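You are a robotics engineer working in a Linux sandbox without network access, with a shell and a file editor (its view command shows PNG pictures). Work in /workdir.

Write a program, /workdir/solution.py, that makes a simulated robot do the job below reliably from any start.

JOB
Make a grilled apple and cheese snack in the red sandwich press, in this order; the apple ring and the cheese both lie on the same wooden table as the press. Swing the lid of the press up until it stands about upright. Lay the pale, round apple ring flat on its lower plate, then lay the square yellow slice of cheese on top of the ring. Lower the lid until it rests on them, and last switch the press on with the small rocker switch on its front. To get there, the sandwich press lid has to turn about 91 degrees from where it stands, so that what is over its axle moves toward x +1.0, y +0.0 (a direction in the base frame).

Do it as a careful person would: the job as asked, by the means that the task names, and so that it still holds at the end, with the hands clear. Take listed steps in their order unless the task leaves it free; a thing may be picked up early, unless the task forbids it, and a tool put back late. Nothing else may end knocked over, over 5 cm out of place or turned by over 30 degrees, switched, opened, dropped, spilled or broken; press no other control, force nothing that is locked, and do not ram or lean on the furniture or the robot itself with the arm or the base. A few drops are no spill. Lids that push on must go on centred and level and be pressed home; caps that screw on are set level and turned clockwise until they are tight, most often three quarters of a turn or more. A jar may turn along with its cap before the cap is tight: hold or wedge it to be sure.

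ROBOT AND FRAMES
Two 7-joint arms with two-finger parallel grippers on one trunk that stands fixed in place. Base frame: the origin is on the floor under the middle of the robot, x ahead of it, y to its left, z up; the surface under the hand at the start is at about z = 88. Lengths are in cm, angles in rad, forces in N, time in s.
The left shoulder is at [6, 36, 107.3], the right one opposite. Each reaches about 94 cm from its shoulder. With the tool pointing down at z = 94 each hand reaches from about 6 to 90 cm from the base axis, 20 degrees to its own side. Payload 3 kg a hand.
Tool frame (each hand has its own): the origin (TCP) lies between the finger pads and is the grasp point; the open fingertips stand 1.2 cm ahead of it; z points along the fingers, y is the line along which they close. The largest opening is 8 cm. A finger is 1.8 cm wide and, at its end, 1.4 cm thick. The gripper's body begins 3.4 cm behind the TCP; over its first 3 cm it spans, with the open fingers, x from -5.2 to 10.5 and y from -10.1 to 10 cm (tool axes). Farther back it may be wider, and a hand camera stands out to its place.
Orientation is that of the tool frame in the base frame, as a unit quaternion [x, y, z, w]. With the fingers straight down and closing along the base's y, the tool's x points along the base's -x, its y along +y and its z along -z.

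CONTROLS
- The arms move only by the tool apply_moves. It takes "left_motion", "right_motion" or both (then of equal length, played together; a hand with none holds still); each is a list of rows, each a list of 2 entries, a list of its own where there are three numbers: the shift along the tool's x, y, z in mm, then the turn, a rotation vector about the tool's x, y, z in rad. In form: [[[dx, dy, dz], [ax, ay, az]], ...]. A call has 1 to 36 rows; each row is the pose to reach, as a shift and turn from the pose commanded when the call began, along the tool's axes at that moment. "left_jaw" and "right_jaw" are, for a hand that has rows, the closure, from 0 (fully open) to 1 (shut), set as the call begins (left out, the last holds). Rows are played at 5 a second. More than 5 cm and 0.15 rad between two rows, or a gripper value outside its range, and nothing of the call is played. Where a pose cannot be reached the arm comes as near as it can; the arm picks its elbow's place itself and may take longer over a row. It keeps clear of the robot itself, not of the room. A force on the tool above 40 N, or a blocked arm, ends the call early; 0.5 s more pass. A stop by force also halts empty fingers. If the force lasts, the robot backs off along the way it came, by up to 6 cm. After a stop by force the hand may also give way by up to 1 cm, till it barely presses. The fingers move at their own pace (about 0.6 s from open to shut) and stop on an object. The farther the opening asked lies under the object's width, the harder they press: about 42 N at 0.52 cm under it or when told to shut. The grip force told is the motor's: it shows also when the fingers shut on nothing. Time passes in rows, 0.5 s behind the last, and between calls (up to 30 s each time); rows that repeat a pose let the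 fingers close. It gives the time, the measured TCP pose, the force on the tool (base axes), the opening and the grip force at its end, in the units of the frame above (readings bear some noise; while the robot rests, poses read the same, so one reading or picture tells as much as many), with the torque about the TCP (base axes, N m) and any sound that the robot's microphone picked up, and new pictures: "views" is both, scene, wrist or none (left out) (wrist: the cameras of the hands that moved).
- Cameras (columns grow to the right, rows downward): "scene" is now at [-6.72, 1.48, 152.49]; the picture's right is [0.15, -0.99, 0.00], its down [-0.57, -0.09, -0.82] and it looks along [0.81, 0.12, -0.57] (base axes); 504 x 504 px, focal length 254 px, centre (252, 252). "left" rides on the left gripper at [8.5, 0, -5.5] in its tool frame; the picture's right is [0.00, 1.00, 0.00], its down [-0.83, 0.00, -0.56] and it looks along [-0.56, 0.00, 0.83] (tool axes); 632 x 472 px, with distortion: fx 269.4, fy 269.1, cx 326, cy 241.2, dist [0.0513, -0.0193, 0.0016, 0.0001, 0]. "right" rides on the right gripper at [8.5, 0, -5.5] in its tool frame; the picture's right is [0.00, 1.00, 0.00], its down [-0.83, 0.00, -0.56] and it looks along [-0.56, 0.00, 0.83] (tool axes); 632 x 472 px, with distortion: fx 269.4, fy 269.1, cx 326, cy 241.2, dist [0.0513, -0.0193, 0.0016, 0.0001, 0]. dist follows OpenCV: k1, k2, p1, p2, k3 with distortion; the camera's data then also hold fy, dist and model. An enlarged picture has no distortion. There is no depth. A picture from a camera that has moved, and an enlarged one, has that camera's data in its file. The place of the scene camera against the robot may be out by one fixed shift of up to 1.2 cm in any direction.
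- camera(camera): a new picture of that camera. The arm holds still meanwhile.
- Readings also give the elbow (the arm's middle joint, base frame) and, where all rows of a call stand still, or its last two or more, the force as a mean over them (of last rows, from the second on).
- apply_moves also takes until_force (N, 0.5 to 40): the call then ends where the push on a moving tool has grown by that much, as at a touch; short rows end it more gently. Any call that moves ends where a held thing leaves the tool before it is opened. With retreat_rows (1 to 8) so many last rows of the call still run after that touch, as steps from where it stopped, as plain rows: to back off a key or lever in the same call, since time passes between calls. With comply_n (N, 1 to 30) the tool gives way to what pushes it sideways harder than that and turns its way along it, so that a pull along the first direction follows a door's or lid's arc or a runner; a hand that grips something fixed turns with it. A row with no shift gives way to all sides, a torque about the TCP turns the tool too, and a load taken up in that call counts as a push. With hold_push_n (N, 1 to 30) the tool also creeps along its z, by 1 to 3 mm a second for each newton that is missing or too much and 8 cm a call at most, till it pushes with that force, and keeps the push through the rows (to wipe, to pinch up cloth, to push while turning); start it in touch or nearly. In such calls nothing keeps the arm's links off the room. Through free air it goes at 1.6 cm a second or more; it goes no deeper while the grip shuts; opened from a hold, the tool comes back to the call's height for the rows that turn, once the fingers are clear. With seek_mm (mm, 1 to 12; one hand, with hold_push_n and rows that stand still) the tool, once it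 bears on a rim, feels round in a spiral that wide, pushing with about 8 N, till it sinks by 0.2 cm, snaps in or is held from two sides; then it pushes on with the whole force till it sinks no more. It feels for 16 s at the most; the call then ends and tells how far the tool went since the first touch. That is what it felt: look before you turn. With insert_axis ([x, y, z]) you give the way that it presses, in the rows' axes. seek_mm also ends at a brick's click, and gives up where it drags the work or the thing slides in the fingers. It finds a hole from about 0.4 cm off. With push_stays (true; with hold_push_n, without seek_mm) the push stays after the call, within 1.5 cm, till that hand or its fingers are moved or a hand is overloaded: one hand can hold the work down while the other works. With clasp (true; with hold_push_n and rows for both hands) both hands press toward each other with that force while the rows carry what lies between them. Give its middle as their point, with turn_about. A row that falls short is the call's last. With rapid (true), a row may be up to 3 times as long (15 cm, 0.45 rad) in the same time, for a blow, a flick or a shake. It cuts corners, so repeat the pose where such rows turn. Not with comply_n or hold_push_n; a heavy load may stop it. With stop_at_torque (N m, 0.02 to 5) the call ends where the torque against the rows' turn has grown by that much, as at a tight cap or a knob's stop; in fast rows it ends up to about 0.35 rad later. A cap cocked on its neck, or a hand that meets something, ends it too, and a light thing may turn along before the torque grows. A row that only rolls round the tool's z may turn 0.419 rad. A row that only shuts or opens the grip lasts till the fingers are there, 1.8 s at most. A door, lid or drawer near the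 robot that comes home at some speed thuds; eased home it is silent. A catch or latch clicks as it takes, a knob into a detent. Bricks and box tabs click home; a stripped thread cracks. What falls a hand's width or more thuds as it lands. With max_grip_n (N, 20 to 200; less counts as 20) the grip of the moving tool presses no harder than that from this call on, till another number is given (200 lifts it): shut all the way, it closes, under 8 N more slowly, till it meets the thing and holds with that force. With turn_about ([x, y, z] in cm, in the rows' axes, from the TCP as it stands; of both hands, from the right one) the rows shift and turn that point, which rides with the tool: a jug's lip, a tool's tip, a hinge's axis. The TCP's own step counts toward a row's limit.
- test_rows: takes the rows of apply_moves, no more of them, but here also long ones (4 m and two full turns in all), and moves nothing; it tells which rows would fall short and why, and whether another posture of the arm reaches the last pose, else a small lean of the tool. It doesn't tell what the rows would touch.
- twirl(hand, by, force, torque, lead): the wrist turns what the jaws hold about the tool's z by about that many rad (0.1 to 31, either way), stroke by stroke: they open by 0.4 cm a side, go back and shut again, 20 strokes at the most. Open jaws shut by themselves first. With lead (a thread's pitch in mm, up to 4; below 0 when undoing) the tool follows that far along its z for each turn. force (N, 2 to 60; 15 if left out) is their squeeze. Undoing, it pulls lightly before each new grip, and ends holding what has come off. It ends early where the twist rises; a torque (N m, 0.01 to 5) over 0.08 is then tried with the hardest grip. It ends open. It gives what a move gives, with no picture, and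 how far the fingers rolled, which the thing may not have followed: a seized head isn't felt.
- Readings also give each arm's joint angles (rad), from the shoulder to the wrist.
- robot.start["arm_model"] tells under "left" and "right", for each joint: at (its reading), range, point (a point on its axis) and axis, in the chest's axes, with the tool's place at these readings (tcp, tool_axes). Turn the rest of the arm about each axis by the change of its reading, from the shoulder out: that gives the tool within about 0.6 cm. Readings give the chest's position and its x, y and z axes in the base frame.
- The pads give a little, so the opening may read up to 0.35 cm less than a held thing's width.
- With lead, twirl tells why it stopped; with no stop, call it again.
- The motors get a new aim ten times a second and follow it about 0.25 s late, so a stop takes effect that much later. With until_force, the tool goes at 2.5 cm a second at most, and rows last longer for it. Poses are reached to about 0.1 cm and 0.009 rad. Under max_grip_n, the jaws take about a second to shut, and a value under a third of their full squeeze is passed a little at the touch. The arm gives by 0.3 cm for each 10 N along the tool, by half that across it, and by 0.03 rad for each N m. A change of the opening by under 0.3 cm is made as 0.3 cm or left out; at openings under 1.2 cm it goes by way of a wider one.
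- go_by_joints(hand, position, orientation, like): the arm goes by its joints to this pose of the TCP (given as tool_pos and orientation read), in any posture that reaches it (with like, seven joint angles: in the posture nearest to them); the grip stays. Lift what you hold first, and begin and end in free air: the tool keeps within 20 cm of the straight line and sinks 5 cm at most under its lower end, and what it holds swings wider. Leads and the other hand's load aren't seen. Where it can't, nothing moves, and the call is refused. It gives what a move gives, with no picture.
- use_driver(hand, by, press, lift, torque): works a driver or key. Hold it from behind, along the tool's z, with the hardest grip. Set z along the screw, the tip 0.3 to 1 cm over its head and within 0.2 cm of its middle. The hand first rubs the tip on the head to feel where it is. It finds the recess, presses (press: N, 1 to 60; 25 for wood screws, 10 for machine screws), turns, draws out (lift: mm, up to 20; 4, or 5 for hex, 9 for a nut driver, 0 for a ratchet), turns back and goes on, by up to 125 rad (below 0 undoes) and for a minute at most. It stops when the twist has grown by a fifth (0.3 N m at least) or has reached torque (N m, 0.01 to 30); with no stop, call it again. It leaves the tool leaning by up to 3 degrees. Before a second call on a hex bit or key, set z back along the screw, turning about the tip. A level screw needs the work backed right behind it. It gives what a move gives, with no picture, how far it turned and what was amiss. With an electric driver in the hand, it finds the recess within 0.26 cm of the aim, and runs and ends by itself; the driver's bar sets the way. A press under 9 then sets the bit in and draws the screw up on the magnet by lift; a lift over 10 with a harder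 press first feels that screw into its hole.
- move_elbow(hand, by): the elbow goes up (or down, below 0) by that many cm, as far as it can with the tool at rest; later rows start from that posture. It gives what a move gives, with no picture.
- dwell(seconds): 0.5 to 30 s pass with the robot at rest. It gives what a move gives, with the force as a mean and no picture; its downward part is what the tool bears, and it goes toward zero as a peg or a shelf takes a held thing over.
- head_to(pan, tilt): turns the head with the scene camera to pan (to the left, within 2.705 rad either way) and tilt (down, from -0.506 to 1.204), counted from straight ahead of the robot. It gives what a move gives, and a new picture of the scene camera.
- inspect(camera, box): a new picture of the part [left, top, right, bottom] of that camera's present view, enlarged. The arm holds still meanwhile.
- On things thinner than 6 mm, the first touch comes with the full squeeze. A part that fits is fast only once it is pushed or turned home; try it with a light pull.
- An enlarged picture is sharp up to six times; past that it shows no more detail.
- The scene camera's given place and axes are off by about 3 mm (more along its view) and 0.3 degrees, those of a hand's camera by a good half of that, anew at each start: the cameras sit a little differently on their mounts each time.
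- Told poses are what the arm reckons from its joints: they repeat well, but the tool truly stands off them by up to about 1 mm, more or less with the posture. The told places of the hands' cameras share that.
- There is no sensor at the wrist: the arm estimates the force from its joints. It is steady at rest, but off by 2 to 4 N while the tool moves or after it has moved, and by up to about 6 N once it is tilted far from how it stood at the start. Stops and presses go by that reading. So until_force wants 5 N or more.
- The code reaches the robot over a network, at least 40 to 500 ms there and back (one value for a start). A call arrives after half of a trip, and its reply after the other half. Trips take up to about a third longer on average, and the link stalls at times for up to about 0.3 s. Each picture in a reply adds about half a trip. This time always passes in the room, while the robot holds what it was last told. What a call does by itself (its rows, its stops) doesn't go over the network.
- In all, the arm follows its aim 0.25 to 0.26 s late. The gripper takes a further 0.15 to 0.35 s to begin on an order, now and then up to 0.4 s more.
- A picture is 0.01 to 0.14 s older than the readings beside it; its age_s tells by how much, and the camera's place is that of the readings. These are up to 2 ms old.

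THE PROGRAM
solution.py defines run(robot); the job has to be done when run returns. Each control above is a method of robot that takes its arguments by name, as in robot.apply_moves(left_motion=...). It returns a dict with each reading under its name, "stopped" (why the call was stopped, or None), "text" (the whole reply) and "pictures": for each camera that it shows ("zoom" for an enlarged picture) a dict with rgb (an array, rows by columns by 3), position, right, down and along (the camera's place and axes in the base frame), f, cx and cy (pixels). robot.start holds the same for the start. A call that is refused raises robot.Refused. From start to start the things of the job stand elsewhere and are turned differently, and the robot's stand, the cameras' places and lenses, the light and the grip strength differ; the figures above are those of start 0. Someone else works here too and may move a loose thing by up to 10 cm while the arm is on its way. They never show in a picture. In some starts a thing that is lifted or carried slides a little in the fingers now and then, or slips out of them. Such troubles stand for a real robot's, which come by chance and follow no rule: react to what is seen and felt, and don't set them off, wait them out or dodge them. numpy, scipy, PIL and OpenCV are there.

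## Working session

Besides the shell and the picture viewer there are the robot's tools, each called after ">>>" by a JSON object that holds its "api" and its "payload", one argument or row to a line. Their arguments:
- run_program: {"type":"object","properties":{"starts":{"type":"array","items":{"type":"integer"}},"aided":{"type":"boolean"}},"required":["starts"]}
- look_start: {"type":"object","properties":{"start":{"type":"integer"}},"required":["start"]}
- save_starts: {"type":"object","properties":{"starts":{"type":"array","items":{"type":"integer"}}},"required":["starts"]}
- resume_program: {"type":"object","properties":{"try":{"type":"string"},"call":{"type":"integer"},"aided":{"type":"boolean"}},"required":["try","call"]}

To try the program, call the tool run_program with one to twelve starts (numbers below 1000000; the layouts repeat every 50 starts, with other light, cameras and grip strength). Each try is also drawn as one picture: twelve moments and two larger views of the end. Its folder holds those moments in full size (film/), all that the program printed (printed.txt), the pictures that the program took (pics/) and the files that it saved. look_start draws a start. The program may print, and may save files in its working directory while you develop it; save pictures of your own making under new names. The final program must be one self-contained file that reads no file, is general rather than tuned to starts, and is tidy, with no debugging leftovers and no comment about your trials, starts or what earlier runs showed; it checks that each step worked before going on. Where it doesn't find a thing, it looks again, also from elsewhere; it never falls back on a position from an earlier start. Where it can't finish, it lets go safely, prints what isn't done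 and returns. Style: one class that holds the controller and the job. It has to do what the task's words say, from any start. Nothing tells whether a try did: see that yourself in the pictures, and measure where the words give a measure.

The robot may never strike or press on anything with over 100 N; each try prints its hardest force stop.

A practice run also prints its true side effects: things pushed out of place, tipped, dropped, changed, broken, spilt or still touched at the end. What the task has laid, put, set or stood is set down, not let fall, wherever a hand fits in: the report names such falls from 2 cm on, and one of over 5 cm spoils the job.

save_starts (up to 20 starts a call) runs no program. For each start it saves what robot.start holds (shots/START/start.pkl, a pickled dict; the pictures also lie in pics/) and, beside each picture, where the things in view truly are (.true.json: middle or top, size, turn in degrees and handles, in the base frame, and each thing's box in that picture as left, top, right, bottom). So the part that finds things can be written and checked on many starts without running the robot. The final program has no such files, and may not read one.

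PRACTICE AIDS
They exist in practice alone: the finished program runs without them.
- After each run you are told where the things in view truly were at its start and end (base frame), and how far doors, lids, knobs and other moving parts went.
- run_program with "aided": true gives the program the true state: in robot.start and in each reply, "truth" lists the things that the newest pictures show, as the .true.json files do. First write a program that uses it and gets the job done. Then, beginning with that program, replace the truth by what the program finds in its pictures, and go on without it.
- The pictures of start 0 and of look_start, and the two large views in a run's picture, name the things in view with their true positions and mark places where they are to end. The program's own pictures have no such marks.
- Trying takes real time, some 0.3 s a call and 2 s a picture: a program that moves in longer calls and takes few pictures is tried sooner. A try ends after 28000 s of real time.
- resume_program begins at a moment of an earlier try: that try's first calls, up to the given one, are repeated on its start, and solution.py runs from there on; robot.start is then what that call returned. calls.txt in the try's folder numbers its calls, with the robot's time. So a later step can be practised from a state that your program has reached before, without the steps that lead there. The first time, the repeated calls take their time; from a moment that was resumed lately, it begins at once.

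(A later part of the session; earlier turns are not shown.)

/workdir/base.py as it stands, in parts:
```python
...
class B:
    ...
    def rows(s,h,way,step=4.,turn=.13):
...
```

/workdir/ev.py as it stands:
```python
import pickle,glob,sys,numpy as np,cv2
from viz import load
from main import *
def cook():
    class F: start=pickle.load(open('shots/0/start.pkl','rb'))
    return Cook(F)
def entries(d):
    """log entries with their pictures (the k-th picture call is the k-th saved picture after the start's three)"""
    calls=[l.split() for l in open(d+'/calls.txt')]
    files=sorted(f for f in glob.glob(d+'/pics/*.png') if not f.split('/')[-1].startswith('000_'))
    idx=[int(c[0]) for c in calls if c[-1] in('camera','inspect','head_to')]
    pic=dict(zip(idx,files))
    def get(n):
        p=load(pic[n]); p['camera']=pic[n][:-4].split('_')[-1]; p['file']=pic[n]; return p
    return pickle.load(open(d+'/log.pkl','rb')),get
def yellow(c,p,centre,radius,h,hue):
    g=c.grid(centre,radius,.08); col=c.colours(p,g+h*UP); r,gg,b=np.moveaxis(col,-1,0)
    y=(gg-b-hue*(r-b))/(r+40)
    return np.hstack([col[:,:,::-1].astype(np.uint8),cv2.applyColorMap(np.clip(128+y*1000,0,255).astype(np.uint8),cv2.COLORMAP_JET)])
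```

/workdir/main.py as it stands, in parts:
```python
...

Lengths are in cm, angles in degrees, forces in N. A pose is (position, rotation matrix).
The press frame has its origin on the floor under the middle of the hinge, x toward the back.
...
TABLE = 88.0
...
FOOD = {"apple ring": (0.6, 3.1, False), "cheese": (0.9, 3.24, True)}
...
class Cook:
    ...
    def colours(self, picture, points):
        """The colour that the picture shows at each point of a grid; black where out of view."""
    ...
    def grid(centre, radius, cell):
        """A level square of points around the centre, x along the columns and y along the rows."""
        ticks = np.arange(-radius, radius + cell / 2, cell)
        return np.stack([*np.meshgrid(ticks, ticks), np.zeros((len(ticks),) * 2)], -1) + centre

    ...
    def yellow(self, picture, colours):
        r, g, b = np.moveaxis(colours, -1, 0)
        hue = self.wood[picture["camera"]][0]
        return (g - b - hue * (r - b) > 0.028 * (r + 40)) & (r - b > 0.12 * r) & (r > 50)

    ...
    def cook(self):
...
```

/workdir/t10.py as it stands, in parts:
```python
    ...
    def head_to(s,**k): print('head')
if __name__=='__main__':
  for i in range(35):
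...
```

```bash
cd /workdir && for s in 124 107; do echo == $s; cat runs/014_start$s/printed.txt; sed -n '/DROPPED/,$p' runs/014_start$s/log.txt | cut -c1-200 | head -50; done; ls runs/014_start124/pics | head -60
```

```text
== 124
Trouble: the apple ring was not found.
Trouble: the apple ring was not found.
FAILED lay_ring
DROPPED apple ring 25.5
#34 t=79 r n=7 [53.19, -7.98, 106.21] F[0.6, -1.2, -0.7] w=8.0 g=0.0 q=[0.1, 0.0, 0.5, 2.1, -0.0, 1.0, 0.3]  
   > trace apple ring right share 0.33 NONE at [65.21, -5.21, 93.8] err [16.31, 2.59, 5.8] tyaw 89.0 (0.1s)
#36 t=84 r n=13 [33.91, -35.87, 130.07] F[-0.9, -0.5, -0.3] w=8.0 g=0.1 q=[0.2, -0.9, -0.2, 2.3, 0.1, 1.7, -1.1]  
   > fit_press True ['l', 'r'] [78.74, -5.07, 0.38, 100.12] err [-0.56, -0.07, 0.38, 0.12] q [0.3, 0.17, 1679.0] (0.8s)
   > spot apple ring left r42 NONE true [48.9, -7.8, 88.3] (0.1s)
   > spot apple ring right r42 NONE true [48.9, -7.8, 88.3] (0.1s)
   > spot apple ring scene r42 NONE true [48.9, -7.8, 88.3] (0.1s)
#40 t=90 r n=14 [44.99, -5.43, 113.77] F[-1.1, -1.3, -0.1] w=8.0 g=0.1 q=[-0.1, -0.3, 0.7, 2.1, 0.2, 1.2, 0.5]  
   > spot apple ring right r42 NONE true [48.9, -7.8, 88.3] (0.1s)
#42 t=94 r n=13 [33.92, -36.09, 130.02] F[-0.2, 0.3, -2.0] w=8.0 g=0.1 q=[0.1, -0.9, -0.2, 2.3, 0.1, 1.6, -1.1]  
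#43 t=98 r n=14 [44.96, -25.31, 114.01] F[-1.1, -1.5, -1.6] w=8.0 g=0.1 q=[-0.1, -0.5, 0.3, 2.4, 0.2, 1.3, 0.1]  
   > spot apple ring right r42 NONE true [48.9, -7.8, 88.3] (0.1s)
#45 t=102 r n=12 [34.08, -36.0, 130.01] F[-0.8, 0.4, -1.6] w=8.0 g=0.1 q=[0.1, -0.9, -0.2, 2.3, 0.1, 1.6, -1.1]  
#46 t=106 l n=16 [44.66, 14.86, 113.93] F[1.8, 1.7, 0.2] w=8.0 g=0.0 q=[0.5, -0.4, -0.0, 2.3, -0.0, 1.2, 0.5]  
   > spot apple ring left r42 NONE true [48.9, -7.8, 88.3] (0.1s)
#48 t=111 l n=15 [33.96, 35.99, 129.85] F[1.9, 0.6, 2.1] w=8.0 g=0.0 q=[0.8, -1.2, -0.5, 2.3, -0.1, 1.6, -0.9]  
#49 t=115 r n=16 [58.74, -5.34, 113.81] F[-0.8, -0.9, -0.2] w=8.0 g=0.0 q=[0.0, 0.2, 0.6, 1.7, -0.1, 1.3, 0.6]  
   > spot apple ring right r42 NONE true [48.9, -7.8, 88.3] (0.0s)
#51 t=120 r n=14 [34.08, -36.0, 130.1] F[-0.3, -0.2, -1.1] w=8.0 g=0.1 q=[0.1, -0.9, -0.2, 2.3, 0.1, 1.6, -1.1]  
#52 t=124 r n=15 [34.77, -5.44, 113.85] F[-0.8, -1.1, -0.3] w=8.0 g=0.1 q=[-0.2, -0.7, 0.8, 2.3, 0.5, 1.4, 0.4]  
   > spot apple ring right r42 NONE true [48.9, -7.8, 88.3] (0.1s)
#54 t=128 r n=13 [34.03, -36.05, 130.01] F[-0.8, 0.2, -1.3] w=8.0 g=0.1 q=[0.1, -0.9, -0.2, 2.3, 0.1, 1.7, -1.1]  
#55 t=132 r n=15 [58.86, -25.33, 114.03] F[-0.5, -2.3, -0.8] w=8.0 g=0.1 q=[-0.1, -0.1, 0.3, 2.0, 0.0, 1.2, 0.2]  
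   > spot apple ring right r42 NONE true [48.9, -7.8, 88.3] (0.1s)
#57 t=136 r n=13 [34.02, -36.03, 130.03] F[-1.8, -0.2, -0.6] w=8.0 g=0.0 q=[0.1, -0.9, -0.2, 2.3, 0.1, 1.6, -1.1]  
#58 t=141 l n=17 [58.77, 15.08, 113.94] F[0.2, 1.8, 1.3] w=8.0 g=0.1 q=[0.6, 0.0, -0.2, 1.9, 0.0, 1.3, 0.4]  
   > spot apple ring left r42 NONE true [48.9, -7.8, 88.3] (0.0s)
#60 t=145 l n=15 [33.96, 35.91, 129.99] F[2.7, -0.3, 0.9] w=8.0 g=0.2 q=[0.8, -1.2, -0.5, 2.3, -0.1, 1.6, -0.9]  
   > fit_press True ['l', 'r'] [78.75, -5.12, 0.34, 99.95] err [-0.55, -0.12, 0.34, -0.05] q [0.3, 0.16, 1678.0] (0.8s)
   > spot apple ring left r42 NONE true [48.9, -7.8, 88.3] (0.1s)
   > spot apple ring right r42 NONE true [48.9, -7.8, 88.3] (0.1s)
   > spot apple ring scene r42 NONE true [48.9, -7.8, 88.3] (0.1s)
#64 t=152 r n=15 [44.77, -5.34, 113.98] F[-0.1, -0.4, -0.7] w=8.0 g=0.2 q=[-0.1, -0.3, 0.7, 2.1, 0.2, 1.2, 0.5]  
   > spot apple ring right r42 NONE true [48.9, -7.8, 88.3] (0.1s)
#66 t=156 r n=13 [33.83, -35.93, 129.93] F[0.2, -0.9, -0.6] w=8.0 g=0.1 q=[0.1, -0.9, -0.2, 2.3, 0.1, 1.6, -1.1]  
#67 t=160 r n=15 [44.97, -25.48, 114.0] F[-0.3, -1.7, 0.4] w=8.0 g=0.0 q=[-0.2, -0.5, 0.4, 2.4, 0.2, 1.3, 0.1]  
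   > spot apple ring right r42 NONE true [48.9, -7.8, 88.3] (0.1s)
#69 t=164 r n=12 [34.0, -35.9, 130.0] F[-0.1, -1.1, -1.1] w=8.0 g=0.0 q=[0.1, -0.9, -0.1, 2.3, 0.1, 1.6, -1.1]  
#70 t=169 l n=17 [44.66, 14.68, 113.99] F[0.1, 1.3, 1.3] w=8.0 g=0.0 q=[0.5, -0.4, -0.0, 2.3, 0.0, 1.2, 0.5]  
   > spot apple ring left r42 NONE true [48.9, -7.8, 88.3] (0.1s)
#72 t=173 l n=15 [34.04, 36.03, 130.1] F[0.8, 1.2, 1.4] w=8.0 g=0.0 q=[0.8, -1.1, -0.5, 2.3, -0.1, 1.6, -0.9]  
#73 t=178 r n=16 [58.66, -5.32, 113.77] F[0.0, -0.5, -0.7] w=8.0 g=0.0 q=[-0.0, 0.2, 0.6, 1.7, -0.1, 1.3, 0.6]  
   > spot apple ring right r42 NONE true [48.9, -7.8, 88.3] (0.1s)
#75 t=182 r n=14 [34.06, -36.03, 130.04] F[-0.7, -0.4, -0.7] w=8.0 g=0.0 q=[0.1, -0.9, -0.1, 2.3, 0.1, 1.7, -1.1]  
#76 t=186 r n=15 [34.88, -5.58, 113.74] F[-0.1, -0.5, -0.2] w=8.0 g=0.0 q=[-0.2, -0.7, 0.8, 2.3, 0.5, 1.4, 0.4]  
   > spot apple ring right r42 NONE true [48.9, -7.8, 88.3] (0.1s)
#78 t=190 r n=13 [34.0, -35.99, 130.02] F[0.5, -1.1, -1.4] w=8.0 g=0.0 q=[0.1, -0.9, -0.1, 2.3, 0.1, 1.7, -1.1]  
#79 t=194 r n=15 [58.89, -25.23, 113.94] F[0.2, -1.3, -0.7] w=8.0 g=0.0 q=[-0.1, -0.1, 0.3, 2.0, 0.0, 1.2, 0.2]  
   > spot apple ring right r42 NONE true [48.9, -7.8, 88.3] (0.1s)
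== 107
Trouble: the apple ring was not found.
Trouble: the apple ring was not found.
FAILED lay_ring
DROPPED apple ring 27.5
#34 t=68 r n=7 [51.48, -10.18, 106.18] F[-0.2, 0.5, -0.8] w=7.99 g=0.0 q=[-0.2, -0.1, 0.7, 2.2, 0.1, 1.0, 0.6]  
   > trace apple ring right share 0.22 NONE at [65.52, -4.85, 93.8] err [14.32, 5.75, 5.8] tyaw 18.0 (0.0s)
#36 t=72 r n=14 [33.98, -36.09, 129.96] F[0.2, 0.3, -0.1] w=7.99 g=0.0 q=[0.0, -0.9, -0.1, 2.3, 0.2, 1.7, -1.2]  
   > fit_press True ['l', 'r'] [79.13, -4.73, 0.4, 100.92] err [-0.17, 0.27, 0.4, 0.92] q [0.31, 0.18, 1579.0] (0.7s)
   > spot apple ring left r42 NONE true [51.2, -10.6, 88.3] (0.1s)
   > spot apple ring right r42 NONE true [51.2, -10.6, 88.3] (0.1s)
   > spot apple ring scene r42 NONE true [51.2, -10.6, 88.3] (0.1s)
#40 t=77 r n=15 [45.33, -5.1, 113.74] F[0.5, -1.2, -1.0] w=7.99 g=0.1 q=[-0.3, -0.3, 0.9, 2.1, 0.2, 1.3, 0.5]  
   > spot apple ring right r42 NONE true [51.2, -10.6, 88.3] (0.1s)
#42 t=80 r n=13 [33.88, -36.05, 129.86] F[0.0, 0.3, -1.0] w=7.99 g=0.1 q=[-0.0, -0.9, -0.1, 2.3, 0.2, 1.7, -1.2]  
#43 t=84 r n=15 [45.27, -24.94, 114.02] F[-0.1, 0.1, -0.7] w=7.99 g=0.0 q=[-0.3, -0.5, 0.5, 2.4, 0.3, 1.3, 0.1]  
   > spot apple ring right r42 NONE true [51.2, -10.6, 88.3] (0.0s)
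#45 t=87 r n=12 [33.99, -36.0, 129.97] F[1.2, 0.4, 0.4] w=7.99 g=0.0 q=[-0.0, -0.9, -0.1, 2.3, 0.2, 1.7, -1.2]  
#46 t=91 l n=17 [45.0, 15.2, 113.96] F[0.0, -1.2, -0.6] w=7.99 g=0.0 q=[0.3, -0.4, 0.2, 2.3, 0.1, 1.2, 0.4]  
   > spot apple ring left r42 NONE true [51.2, -10.6, 88.3] (0.1s)
#48 t=95 l n=15 [34.01, 35.93, 129.91] F[-1.0, -2.8, -0.6] w=7.99 g=0.0 q=[0.6, -1.1, -0.5, 2.3, 0.0, 1.6, -1.0]  
#49 t=99 r n=16 [59.18, -4.94, 113.94] F[-0.8, -0.4, -0.6] w=7.99 g=0.1 q=[-0.1, 0.2, 0.8, 1.7, -0.2, 1.3, 0.6]  
   > spot apple ring right r42 NONE true [51.2, -10.6, 88.3] (0.1s)
#51 t=102 r n=14 [33.91, -36.01, 129.99] F[0.6, 0.2, 0.0] w=7.99 g=0.1 q=[-0.0, -0.9, -0.1, 2.3, 0.2, 1.7, -1.2]  
#52 t=106 r n=15 [35.25, -5.11, 113.83] F[-0.5, 0.2, -1.2] w=7.99 g=0.2 q=[-0.3, -0.8, 0.9, 2.3, 0.6, 1.4, 0.3]  
   > spot apple ring right r42 NONE true [51.2, -10.6, 88.3] (0.0s)
#54 t=109 r n=13 [34.1, -36.01, 129.91] F[-0.1, 1.1, -1.0] w=7.99 g=0.0 q=[-0.0, -0.9, -0.1, 2.3, 0.2, 1.7, -1.2]  
#55 t=113 r n=15 [59.36, -25.04, 114.01] F[0.7, 0.1, -0.5] w=7.99 g=0.0 q=[-0.3, -0.1, 0.5, 2.0, 0.0, 1.2, 0.2]  
   > spot apple ring right r42 NONE true [51.2, -10.6, 88.3] (0.1s)
#57 t=116 r n=13 [33.99, -36.02, 130.05] F[-0.4, -0.7, -1.0] w=7.99 g=0.0 q=[-0.0, -0.9, -0.1, 2.3, 0.2, 1.7, -1.2]  
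#58 t=120 l n=17 [59.01, 15.27, 113.94] F[0.5, -0.6, -0.5] w=7.99 g=0.0 q=[0.4, 0.0, 0.0, 1.9, -0.0, 1.3, 0.4]  
   > spot apple ring left r42 NONE true [51.2, -10.6, 88.3] (0.1s)
#60 t=124 l n=15 [34.01, 36.11, 129.9] F[-0.6, -3.0, -0.8] w=7.99 g=0.0 q=[0.6, -1.1, -0.5, 2.3, 0.0, 1.6, -1.0]  
   > fit_press True ['l', 'r'] [79.26, -4.72, 0.39, 100.42] err [-0.04, 0.28, 0.39, 0.42] q [0.33, 0.19, 1844.0] (1.0s)
   > spot apple ring left r42 NONE true [51.2, -10.6, 88.3] (0.1s)
   > spot apple ring right r42 NONE true [51.2, -10.6, 88.3] (0.1s)
   > spot apple ring scene r42 NONE true [51.2, -10.6, 88.3] (0.0s)
#64 t=129 r n=14 [45.21, -4.94, 114.0] F[0.0, 1.3, 0.0] w=7.99 g=0.1 q=[-0.4, -0.3, 0.9, 2.1, 0.3, 1.3, 0.5]  
   > spot apple ring right r42 NONE true [51.2, -10.6, 88.3] (0.1s)
#66 t=132 r n=12 [34.03, -35.97, 130.04] F[-0.1, 1.0, -0.4] w=7.99 g=0.1 q=[-0.0, -0.9, -0.1, 2.3, 0.2, 1.7, -1.2]  
#67 t=135 r n=14 [45.38, -25.04, 113.95] F[0.6, -0.8, 1.3] w=7.99 g=0.0 q=[-0.3, -0.5, 0.5, 2.4, 0.3, 1.3, 0.0]  
   > spot apple ring right r42 NONE true [51.2, -10.6, 88.3] (0.1s)
#69 t=139 r n=13 [34.04, -36.04, 130.0] F[0.0, 0.3, -1.1] w=7.99 g=0.0 q=[-0.0, -0.9, -0.1, 2.3, 0.2, 1.7, -1.2]  
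#70 t=142 l n=16 [45.03, 15.1, 113.92] F[-0.1, -0.1, -0.7] w=7.99 g=0.0 q=[0.3, -0.4, 0.2, 2.3, 0.1, 1.2, 0.4]  
   > spot apple ring left r42 NONE true [51.2, -10.6, 88.3] (0.1s)
#72 t=146 l n=15 [34.05, 35.87, 130.11] F[0.1, -3.2, -1.6] w=7.99 g=0.0 q=[0.5, -1.1, -0.4, 2.3, 0.0, 1.6, -1.0]  
#73 t=150 r n=16 [59.41, -5.0, 114.03] F[0.6, 0.5, 0.0] w=7.99 g=0.1 q=[-0.2, 0.2, 0.8, 1.7, -0.2, 1.3, 0.6]  
   > spot apple ring right r42 NONE true [51.2, -10.6, 88.3] (0.0s)
#75 t=154 r n=14 [34.03, -35.91, 129.97] F[-0.1, 1.3, 0.6] w=7.99 g=0.0 q=[-0.1, -0.9, -0.1, 2.3, 0.2, 1.7, -1.2]  
#76 t=157 r n=15 [35.4, -5.16, 113.88] F[0.9, 0.6, 1.3] w=7.99 g=0.0 q=[-0.4, -0.8, 0.9, 2.3, 0.6, 1.4, 0.3]  
   > spot apple ring right r42 NONE true [51.2, -10.6, 88.3] (0.1s)
#78 t=161 r n=13 [34.1, -36.07, 129.94] F[-1.5, 1.6, -1.5] w=7.99 g=0.0 q=[-0.0, -0.9, -0.1, 2.3, 0.2, 1.7, -1.2]  
#79 t=164 r n=15 [59.48, -25.01, 114.0] F[-0.3, -1.0, 0.3] w=7.99 g=0.0 q=[-0.3, -0.1, 0.5, 1.9, 0.0, 1.2, 0.2]  
   > spot apple ring right r42 NONE true [51.2, -10.6, 88.3] (0.1s)
000_left.json
000_left.png
000_right.json
000_right.png
000_scene.json
000_scene.png
001_left.json
001_left.png
002_right.json
002_right.png
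003_scene.json
003_scene.png
007_left.json
007_left.png
008_right.json
008_right.png
009_scene.json
009_scene.png
012_right.json
012_right.png
024_left.json
024_left.png
025_right.json
025_right.png
026_scene.json
026_scene.png
027_left.json
027_left.png
028_right.json
028_right.png
029_scene.json
029_scene.png
032_right.json
032_right.png
036_right.json
036_right.png
044_right.json
044_right.png
047_left.json
047_left.png
048_right.json
048_right.png
049_scene.json
049_scene.png
052_right.json
052_right.png
056_right.json
056_right.png
060_left.json
060_left.png
064_right.json
064_right.png
068_right.json
068_right.png
072_right.json
072_right.png
076_left.json
076_left.png
078_left.json
078_left.png
```

```bash
cd /workdir && cat > t16.py <<'E'
import sys,glob,cv2,numpy as np
from ev import *
tiles=[]
for s in (124,107,123,112,106,110):
    d=f'runs/014_start{s}'
    log,get=entries(d)
    sp=[e for e in log if e[0]=='spot' and e[2]=='apple ring' and e[4]==42]
    # first looks after drop
    seen=[]
    for e in sp:
        if e[1]>33 and e[1] not in seen: seen.append(e[1])
    print(s,seen[:8])
    row=[]
    for n in (seen[1],seen[3] if len(seen)>3 else seen[-1]):
        p=get(n); row.append(p['rgb'][:472,:632] if p['rgb'].shape[1]==632 else cv2.resize(p['rgb'],(632,472)))
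    tiles.append(np.hstack(row))
cv2.imwrite('v/a.png',np.vstack(tiles[:3])[:,:,::-1]);cv2.imwrite('v/b.png',np.vstack(tiles[3:])[:,:,::-1])
E
python3 t16.py
```

```text
124 [37, 38, 39, 41, 44, 47, 50, 53]
107 [37, 38, 39, 41, 44, 47, 50, 53]
123 [37, 38, 39, 41, 44, 47, 50, 53]
112 [50, 51]
106 [39, 40, 41, 43, 46, 49, 52, 55]
110 [37, 38, 39, 41, 44, 47, 50, 53]
```

View /workdir/v/a.png

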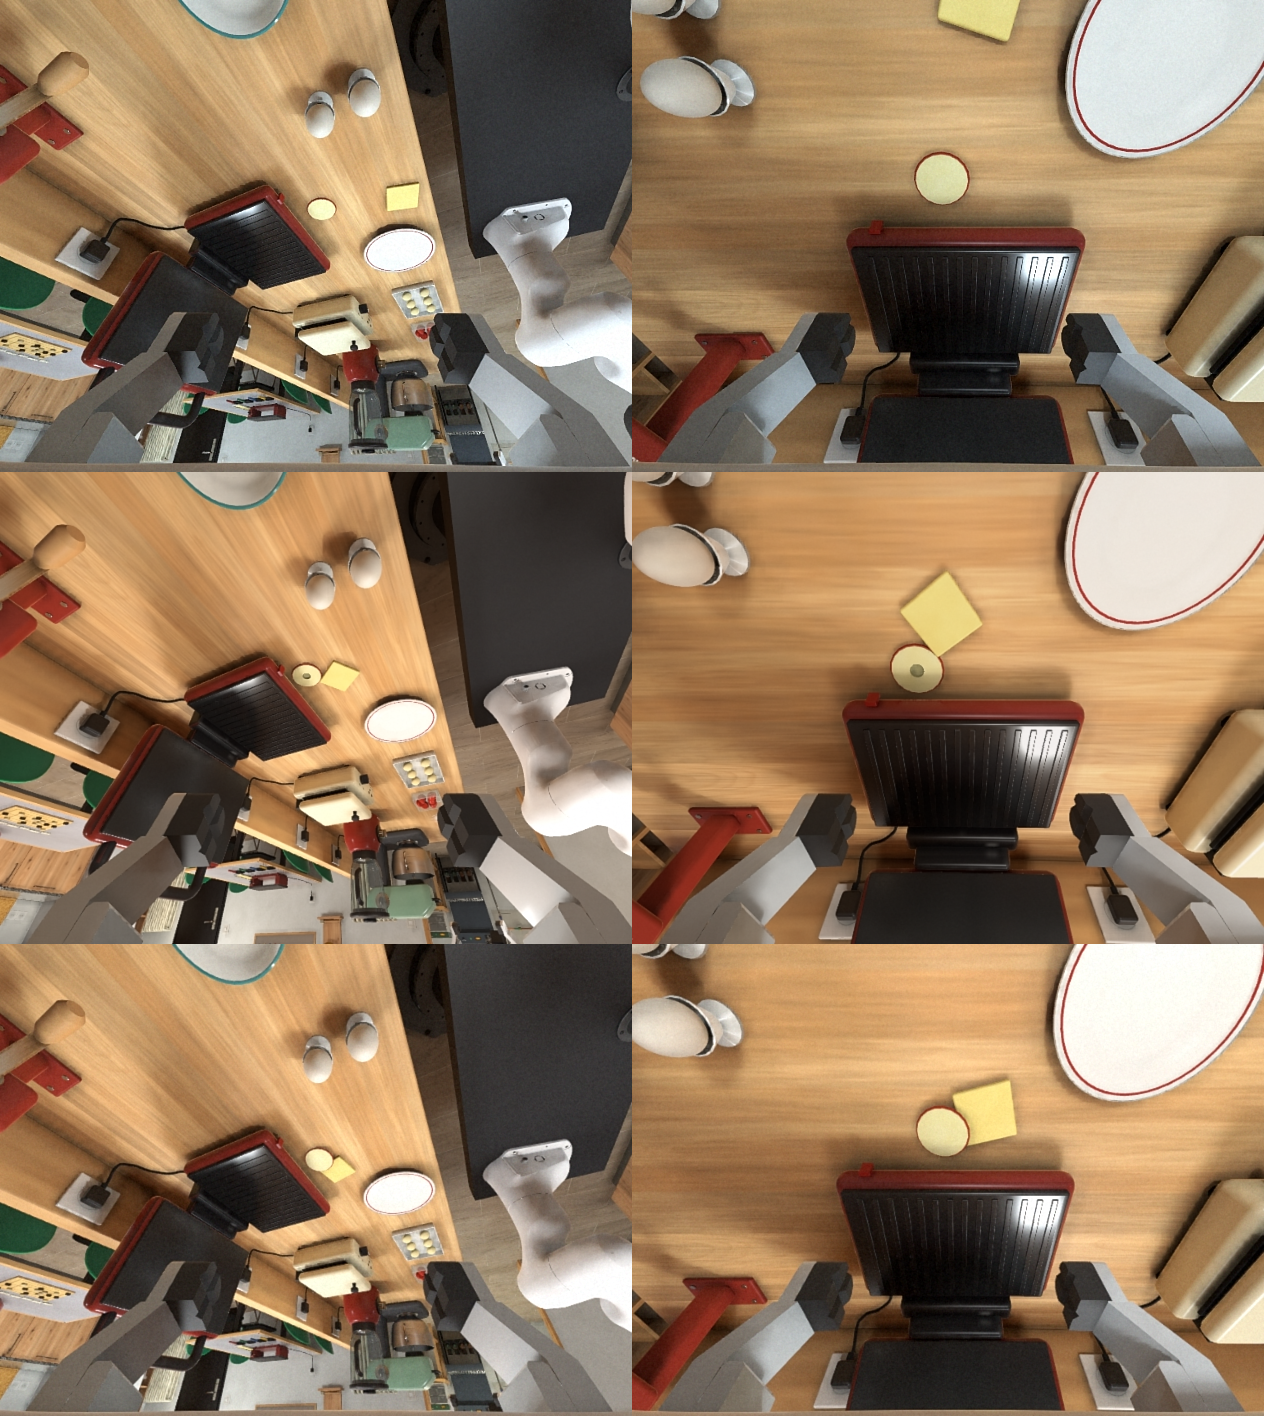

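View /workdir/v/b.png

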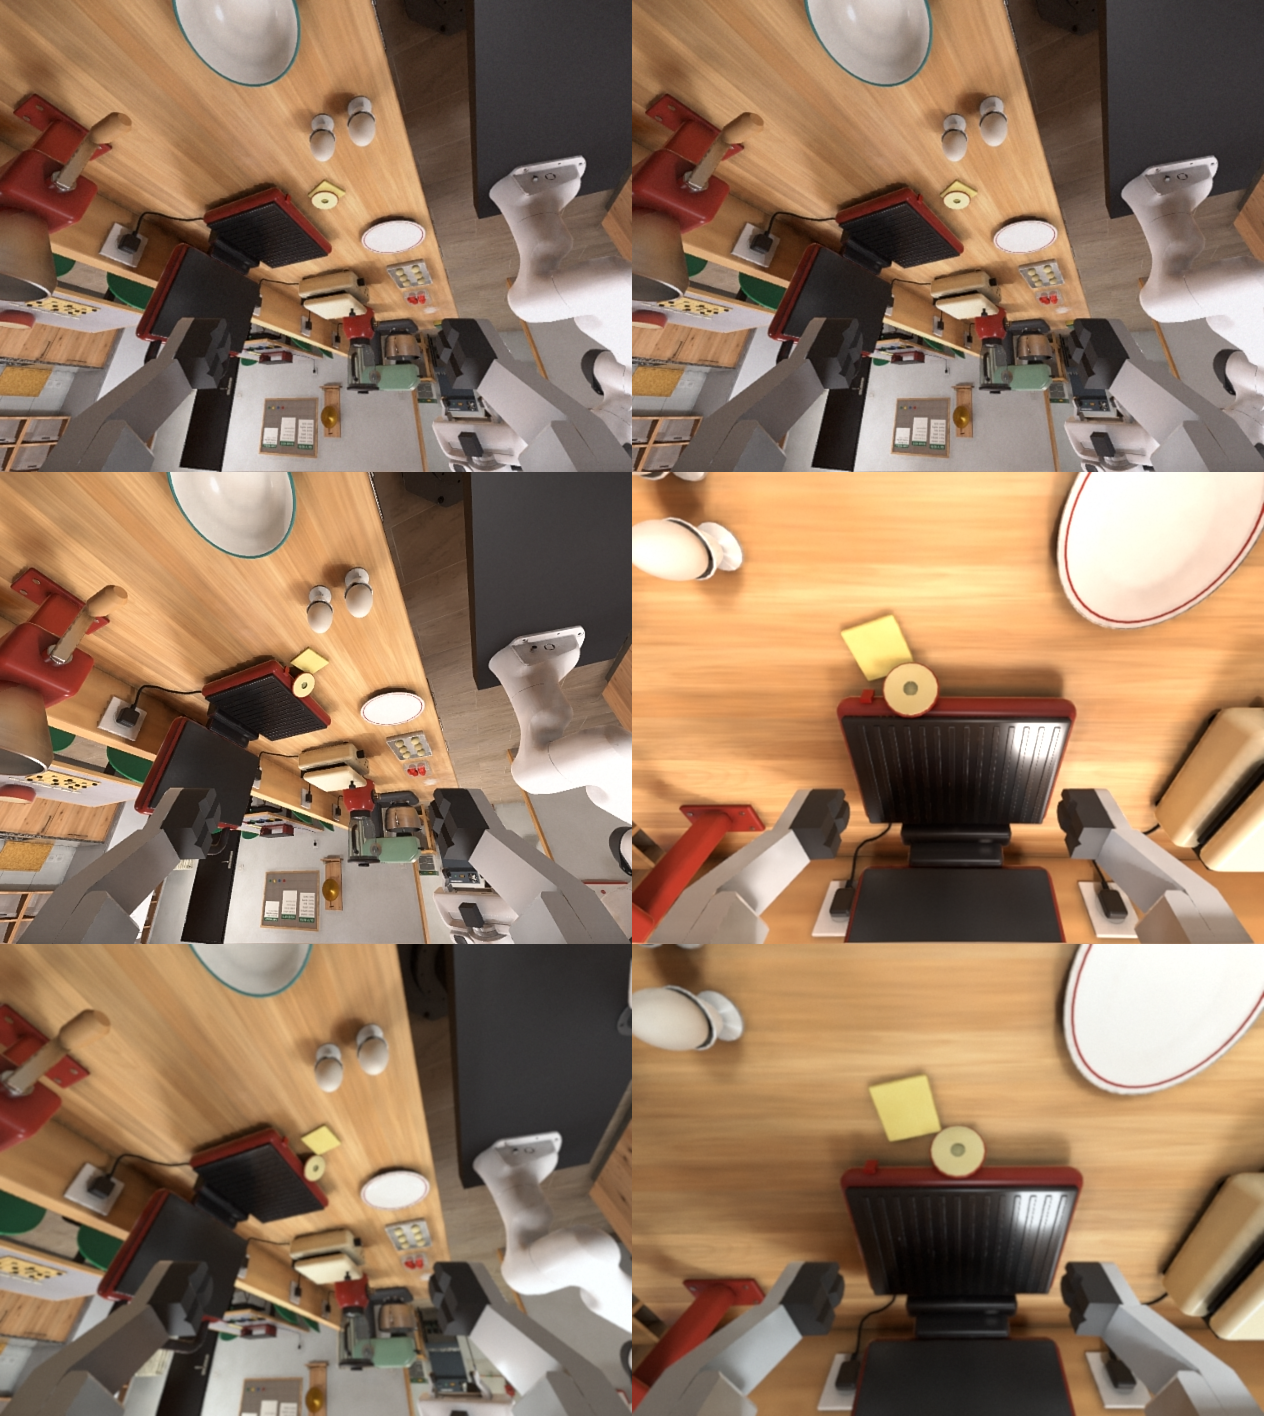

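```bash
cd /workdir && cp main.py main_v2.py && cat > t17.py <<'E'
import sys,glob,cv2,time,numpy as np
from ev import *
def edge_steps(self, picture, name, feet, rotations, gap, scale=1.0):
    thickness, half, square = FOOD[name]
    angles = np.radians(np.arange(3, 360, 6))
    spokes = normals = np.c_[np.cos(angles), np.sin(angles), 0 * angles]
    if square:
        spokes = spokes / np.abs(spokes).max(1, keepdims=True)
        normals = np.trunc(spokes)
    axes = np.swapaxes(rotations, -1, -2)
    rim, out, up = feet[:, None] + scale * half * spokes @ axes, normals @ axes, thickness * axes[..., 2:, :]
    facing = square & (((picture["position"] - rim) * out).sum(-1, keepdims=True) > 0)
    inner, outer = (self.colours(picture, edge) for edge in (rim + up - gap * out, rim + up * ~facing + gap * out))
    return np.maximum(np.log((inner + 25) / (outer + 25)) @ [-0.5, 2, -0.5], 0), self.yellow(picture, inner)
def fit_piece(self, pictures, name, centre):
    seeds = np.concatenate([self.grid([*centre[:2], TABLE + height], 30, 1.5) for height in (0.5, 2.5, 4.5, 6.5)])
    seeds = seeds[np.all([self.yellow(picture, self.colours(picture, seeds)) for picture in pictures], 0)]
    self.ns=len(seeds)
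    if not len(seeds): return None
    random = np.random.default_rng(0)
    feet = random.choice(seeds, 400)
    turns = Rotation.from_euler("zyz", random.uniform(0, [360, 65, 360], (400, 3)), degrees=True).as_matrix()
    for gap, keep in zip(np.geomspace(1.2, 0.14, 30), np.geomspace(300, 6, 30).astype(int)):
        count, tries = len(feet), 3000 // len(feet)
        nudge = random.normal(0, gap, (count, tries, 6)) * np.linspace(0, 1, tries)[:, None]
        feet = (feet[:, None] + nudge[..., :3]).reshape(-1, 3)
        turns = Rotation.from_rotvec(nudge[..., 3:].reshape(-1, 3) / 3).as_matrix() @ turns.repeat(tries, 0)
        steps = np.array([np.multiply(*edge_steps(self, picture, name, feet, turns, gap)) for picture in pictures])
        score = np.tanh(steps / 0.25).mean((0, 2))
        best = score.reshape(count, tries).argmax(1) + tries * np.arange(count)
        best = best[np.argsort(-score[best])[:keep]]
        feet, turns = feet[best], turns[best]
    return feet[0], turns[0], (steps[:, best[0]] > 0.1).mean(1), score[best[0]]
if __name__=='__main__':
  c=cook()
  for s in (124,107,123,106,110):
    d=f'runs/014_start{s}'
    log,get=entries(d)
    sp=[e for e in log if e[0]=='spot' and e[2]=='apple ring' and e[4]==42]
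    seen=[]
    for e in sp:
        if e[1]>33 and e[1] not in seen: seen.append(e[1]); last=e
    c.wood=last[6]
    for pair in ((3,4),(3,5),(3,7)):
      pics=[get(seen[k]) for k in pair]
      for name in FOOD:
        t=time.time(); o=fit_piece(c,pics,name,np.array(last[3]))
        print(s,pair,name,c.ns,np.round(o[0]+o[1][:,2]*FOOD[name][0]/2,2),'n',np.round(o[1][:,2],2),'share',np.round(o[2],2),round(o[3],2),last[5]['centre'] if name=='apple ring' else '', '%.1fs'%(time.time()-t))
E
python3 t17.py
```

```text
124 (3, 4) apple ring 36 [48.48 -7.69 88.27] n [-0.01  0.    1.  ] share [1. 1.] 0.98 [48.9, -7.8, 88.3] 3.7s
124 (3, 4) cheese 36 [32.53 -3.92 88.87] n [ 0.97 -0.01 -0.24] share [0.87 0.38] 0.6  4.0s
124 (3, 5) apple ring 38 [48.5  -7.73 88.43] n [ 0.12 -0.1   0.99] share [0.88 0.32] 0.58 [48.9, -7.8, 88.3] 4.3s
124 (3, 5) cheese 38 [34.01 -3.16 91.25] n [-0.95  0.07  0.32] share [0.7 0.4] 0.52  3.0s
124 (3, 7) apple ring 40 [48.69 -7.73 87.99] n [ 0.04 -0.01  1.  ] share [0.97 0.95] 0.92 [48.9, -7.8, 88.3] 3.9s
124 (3, 7) cheese 40 [31.38 -3.42 88.26] n [-0.01  0.04  1.  ] share [0.4 1. ] 0.65  3.8s
107 (3, 4) apple ring 76 [ 50.86 -10.4   88.63] n [0.06 0.01 1.  ] share [0.75 0.93] 0.79 [51.2, -10.6, 88.3] 3.9s
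107 (3, 4) cheese 76 [44.57 -7.08 88.74] n [0.05 0.02 1.  ] share [0.95 0.98] 0.86  3.2s
107 (3, 5) apple ring 74 [ 51.14 -10.56  88.28] n [ 0.08 -0.09  0.99] share [0.93 0.37] 0.61 [51.2, -10.6, 88.3] 3.2s
107 (3, 5) cheese 74 [44.79 -7.17 88.69] n [-0.01 -0.02  1.  ] share [0.93 0.95] 0.76  3.0s
107 (3, 7) apple ring 80 [ 51.29 -10.56  87.94] n [0.09 0.01 1.  ] share [0.98 0.47] 0.66 [51.2, -10.6, 88.3] 3.3s
107 (3, 7) cheese 80 [44.64 -7.12 88.69] n [ 0.07 -0.03  1.  ] share [0.98 0.97] 0.86  3.5s
123 (3, 4) apple ring 78 [50.24 -6.68 88.81] n [ 0.05 -0.14  0.99] share [1. 1.] 0.95 [50.0, -6.5, 88.8] 3.6s
123 (3, 4) cheese 78 [48.07 -1.55 88.51] n [-0.04  0.05  1.  ] share [0.8 0.8] 0.73  3.0s
123 (3, 5) apple ring 70 [50.36 -6.76 88.45] n [ 0.02 -0.13  0.99] share [1.   0.33] 0.62 [50.0, -6.5, 88.8] 3.0s
123 (3, 5) cheese 70 [47.95 -1.36 88.05] n [ 0.09 -0.24  0.97] share [0.67 0.92] 0.66  2.9s
123 (3, 7) apple ring 88 [50.28 -6.7  88.81] n [ 0.07 -0.16  0.99] share [1.   0.97] 0.94 [50.0, -6.5, 88.8] 3.3s
123 (3, 7) cheese 88 [48.25 -1.51 88.29] n [-0.   -0.01  1.  ] share [0.8  0.82] 0.73  2.9s
106 (3, 4) apple ring 136 [57.21 -0.63 91.83] n [ 0.77  0.03 -0.64] share [0.93 0.78] 0.76 [57.7, -0.4, 91.4] 3.1s
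106 (3, 4) cheese 136 [53.99 -4.37 88.49] n [ 0.03 -0.01  1.  ] share [0.82 0.88] 0.79  4.3s
106 (3, 5) apple ring 301 [57.67 -0.66 91.36] n [-0.72  0.    0.7 ] share [0.93 1.  ] 0.9 [57.7, -0.4, 91.4] 3.4s
106 (3, 5) cheese 301 [53.88 -4.43 88.5 ] n [ 0.02 -0.02  1.  ] share [0.85 0.77] 0.73  3.3s
106 (3, 7) apple ring 271 [57.9  -0.69 90.95] n [-0.64 -0.19  0.74] share [1.   0.53] 0.6 [57.7, -0.4, 91.4] 3.1s
106 (3, 7) cheese 271 [53.92 -4.39 88.44] n [0.07 0.01 1.  ] share [0.83 0.85] 0.77  3.4s
110 (3, 4) apple ring 89 [51.97 -0.6  90.81] n [-0.75 -0.04  0.66] share [1. 1.] 0.91 [52.2, -0.4, 90.5] 3.3s
110 (3, 4) cheese 89 [47.68 -6.44 88.7 ] n [0.03 0.02 1.  ] share [0.98 1.  ] 0.9  3.7s
110 (3, 5) apple ring 84 [52.26 -0.62 90.35] n [-0.75 -0.03  0.66] share [1. 1.] 0.93 [52.2, -0.4, 90.5] 4.1s
110 (3, 5) cheese 84 [47.89 -6.56 88.28] n [ 0.01 -0.04  1.  ] share [0.98 1.  ] 0.89  4.1s
110 (3, 7) apple ring 107 [52.4  -0.67 89.81] n [-0.2   0.02  0.98] share [0.98 0.47] 0.6 [52.2, -0.4, 90.5] 4.3s
110 (3, 7) cheese 107 [47.61 -6.44 88.93] n [ 0.04 -0.01  1.  ] share [0.98 0.98] 0.89  4.0s
```

```bash
cd /workdir && cat > t18.py <<'E'
from t17 import *
c=cook(); rows=[]
for s in (124,107,123,106,110):
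    d=f'runs/014_start{s}'
    log,get=entries(d)
    sp=[e for e in log if e[0]=='spot' and e[2]=='apple ring' and e[4]==42]
    seen=[]
    for e in sp:
        if e[1]>33 and e[1] not in seen: seen.append(e[1]); last=e
    c.wood=last[6]; print(c.wood); row=[]
    for k in (3,4,5,7):
        p=get(seen[k]); g=c.grid(np.array(last[5]['centre']),7,.08); col=c.colours(p,g)
        m=c.yellow(p,col)
        row.append(np.hstack([col[:,:,::-1].astype(np.uint8),np.repeat(m[...,None],3,2).astype(np.uint8)*255]))
    rows.append(np.hstack(row))
cv2.imwrite('v/a.png',np.vstack(rows))
E
python3 t18.py
```

```text
{'left': (np.float32(0.52822906), np.float32(0.46734536)), 'right': (np.float32(0.5727653), np.float32(0.41082734)), 'scene': (np.float32(0.53402644), np.float32(0.4718619))}
{'left': (np.float32(0.5061814), np.float32(0.51003826)), 'right': (np.float32(0.5128722), np.float32(0.50019825)), 'scene': (np.float32(0.4934959), np.float32(0.5280751))}
{'left': (np.float32(0.49037093), np.float32(0.5287757)), 'right': (np.float32(0.52274454), np.float32(0.46850818)), 'scene': (np.float32(0.54615045), np.float32(0.48726583))}
{'left': (np.float32(0.46971664), np.float32(0.5560466)), 'right': (np.float32(0.49888527), np.float32(0.4815178)), 'scene': (np.float32(0.47368318), np.float32(0.52003735))}
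{'left': (np.float32(0.51899445), np.float32(0.5037353)), 'right': (np.float32(0.5322983), np.float32(0.46448958)), 'scene': (np.float32(0.4927853), np.float32(0.5171167))}
```

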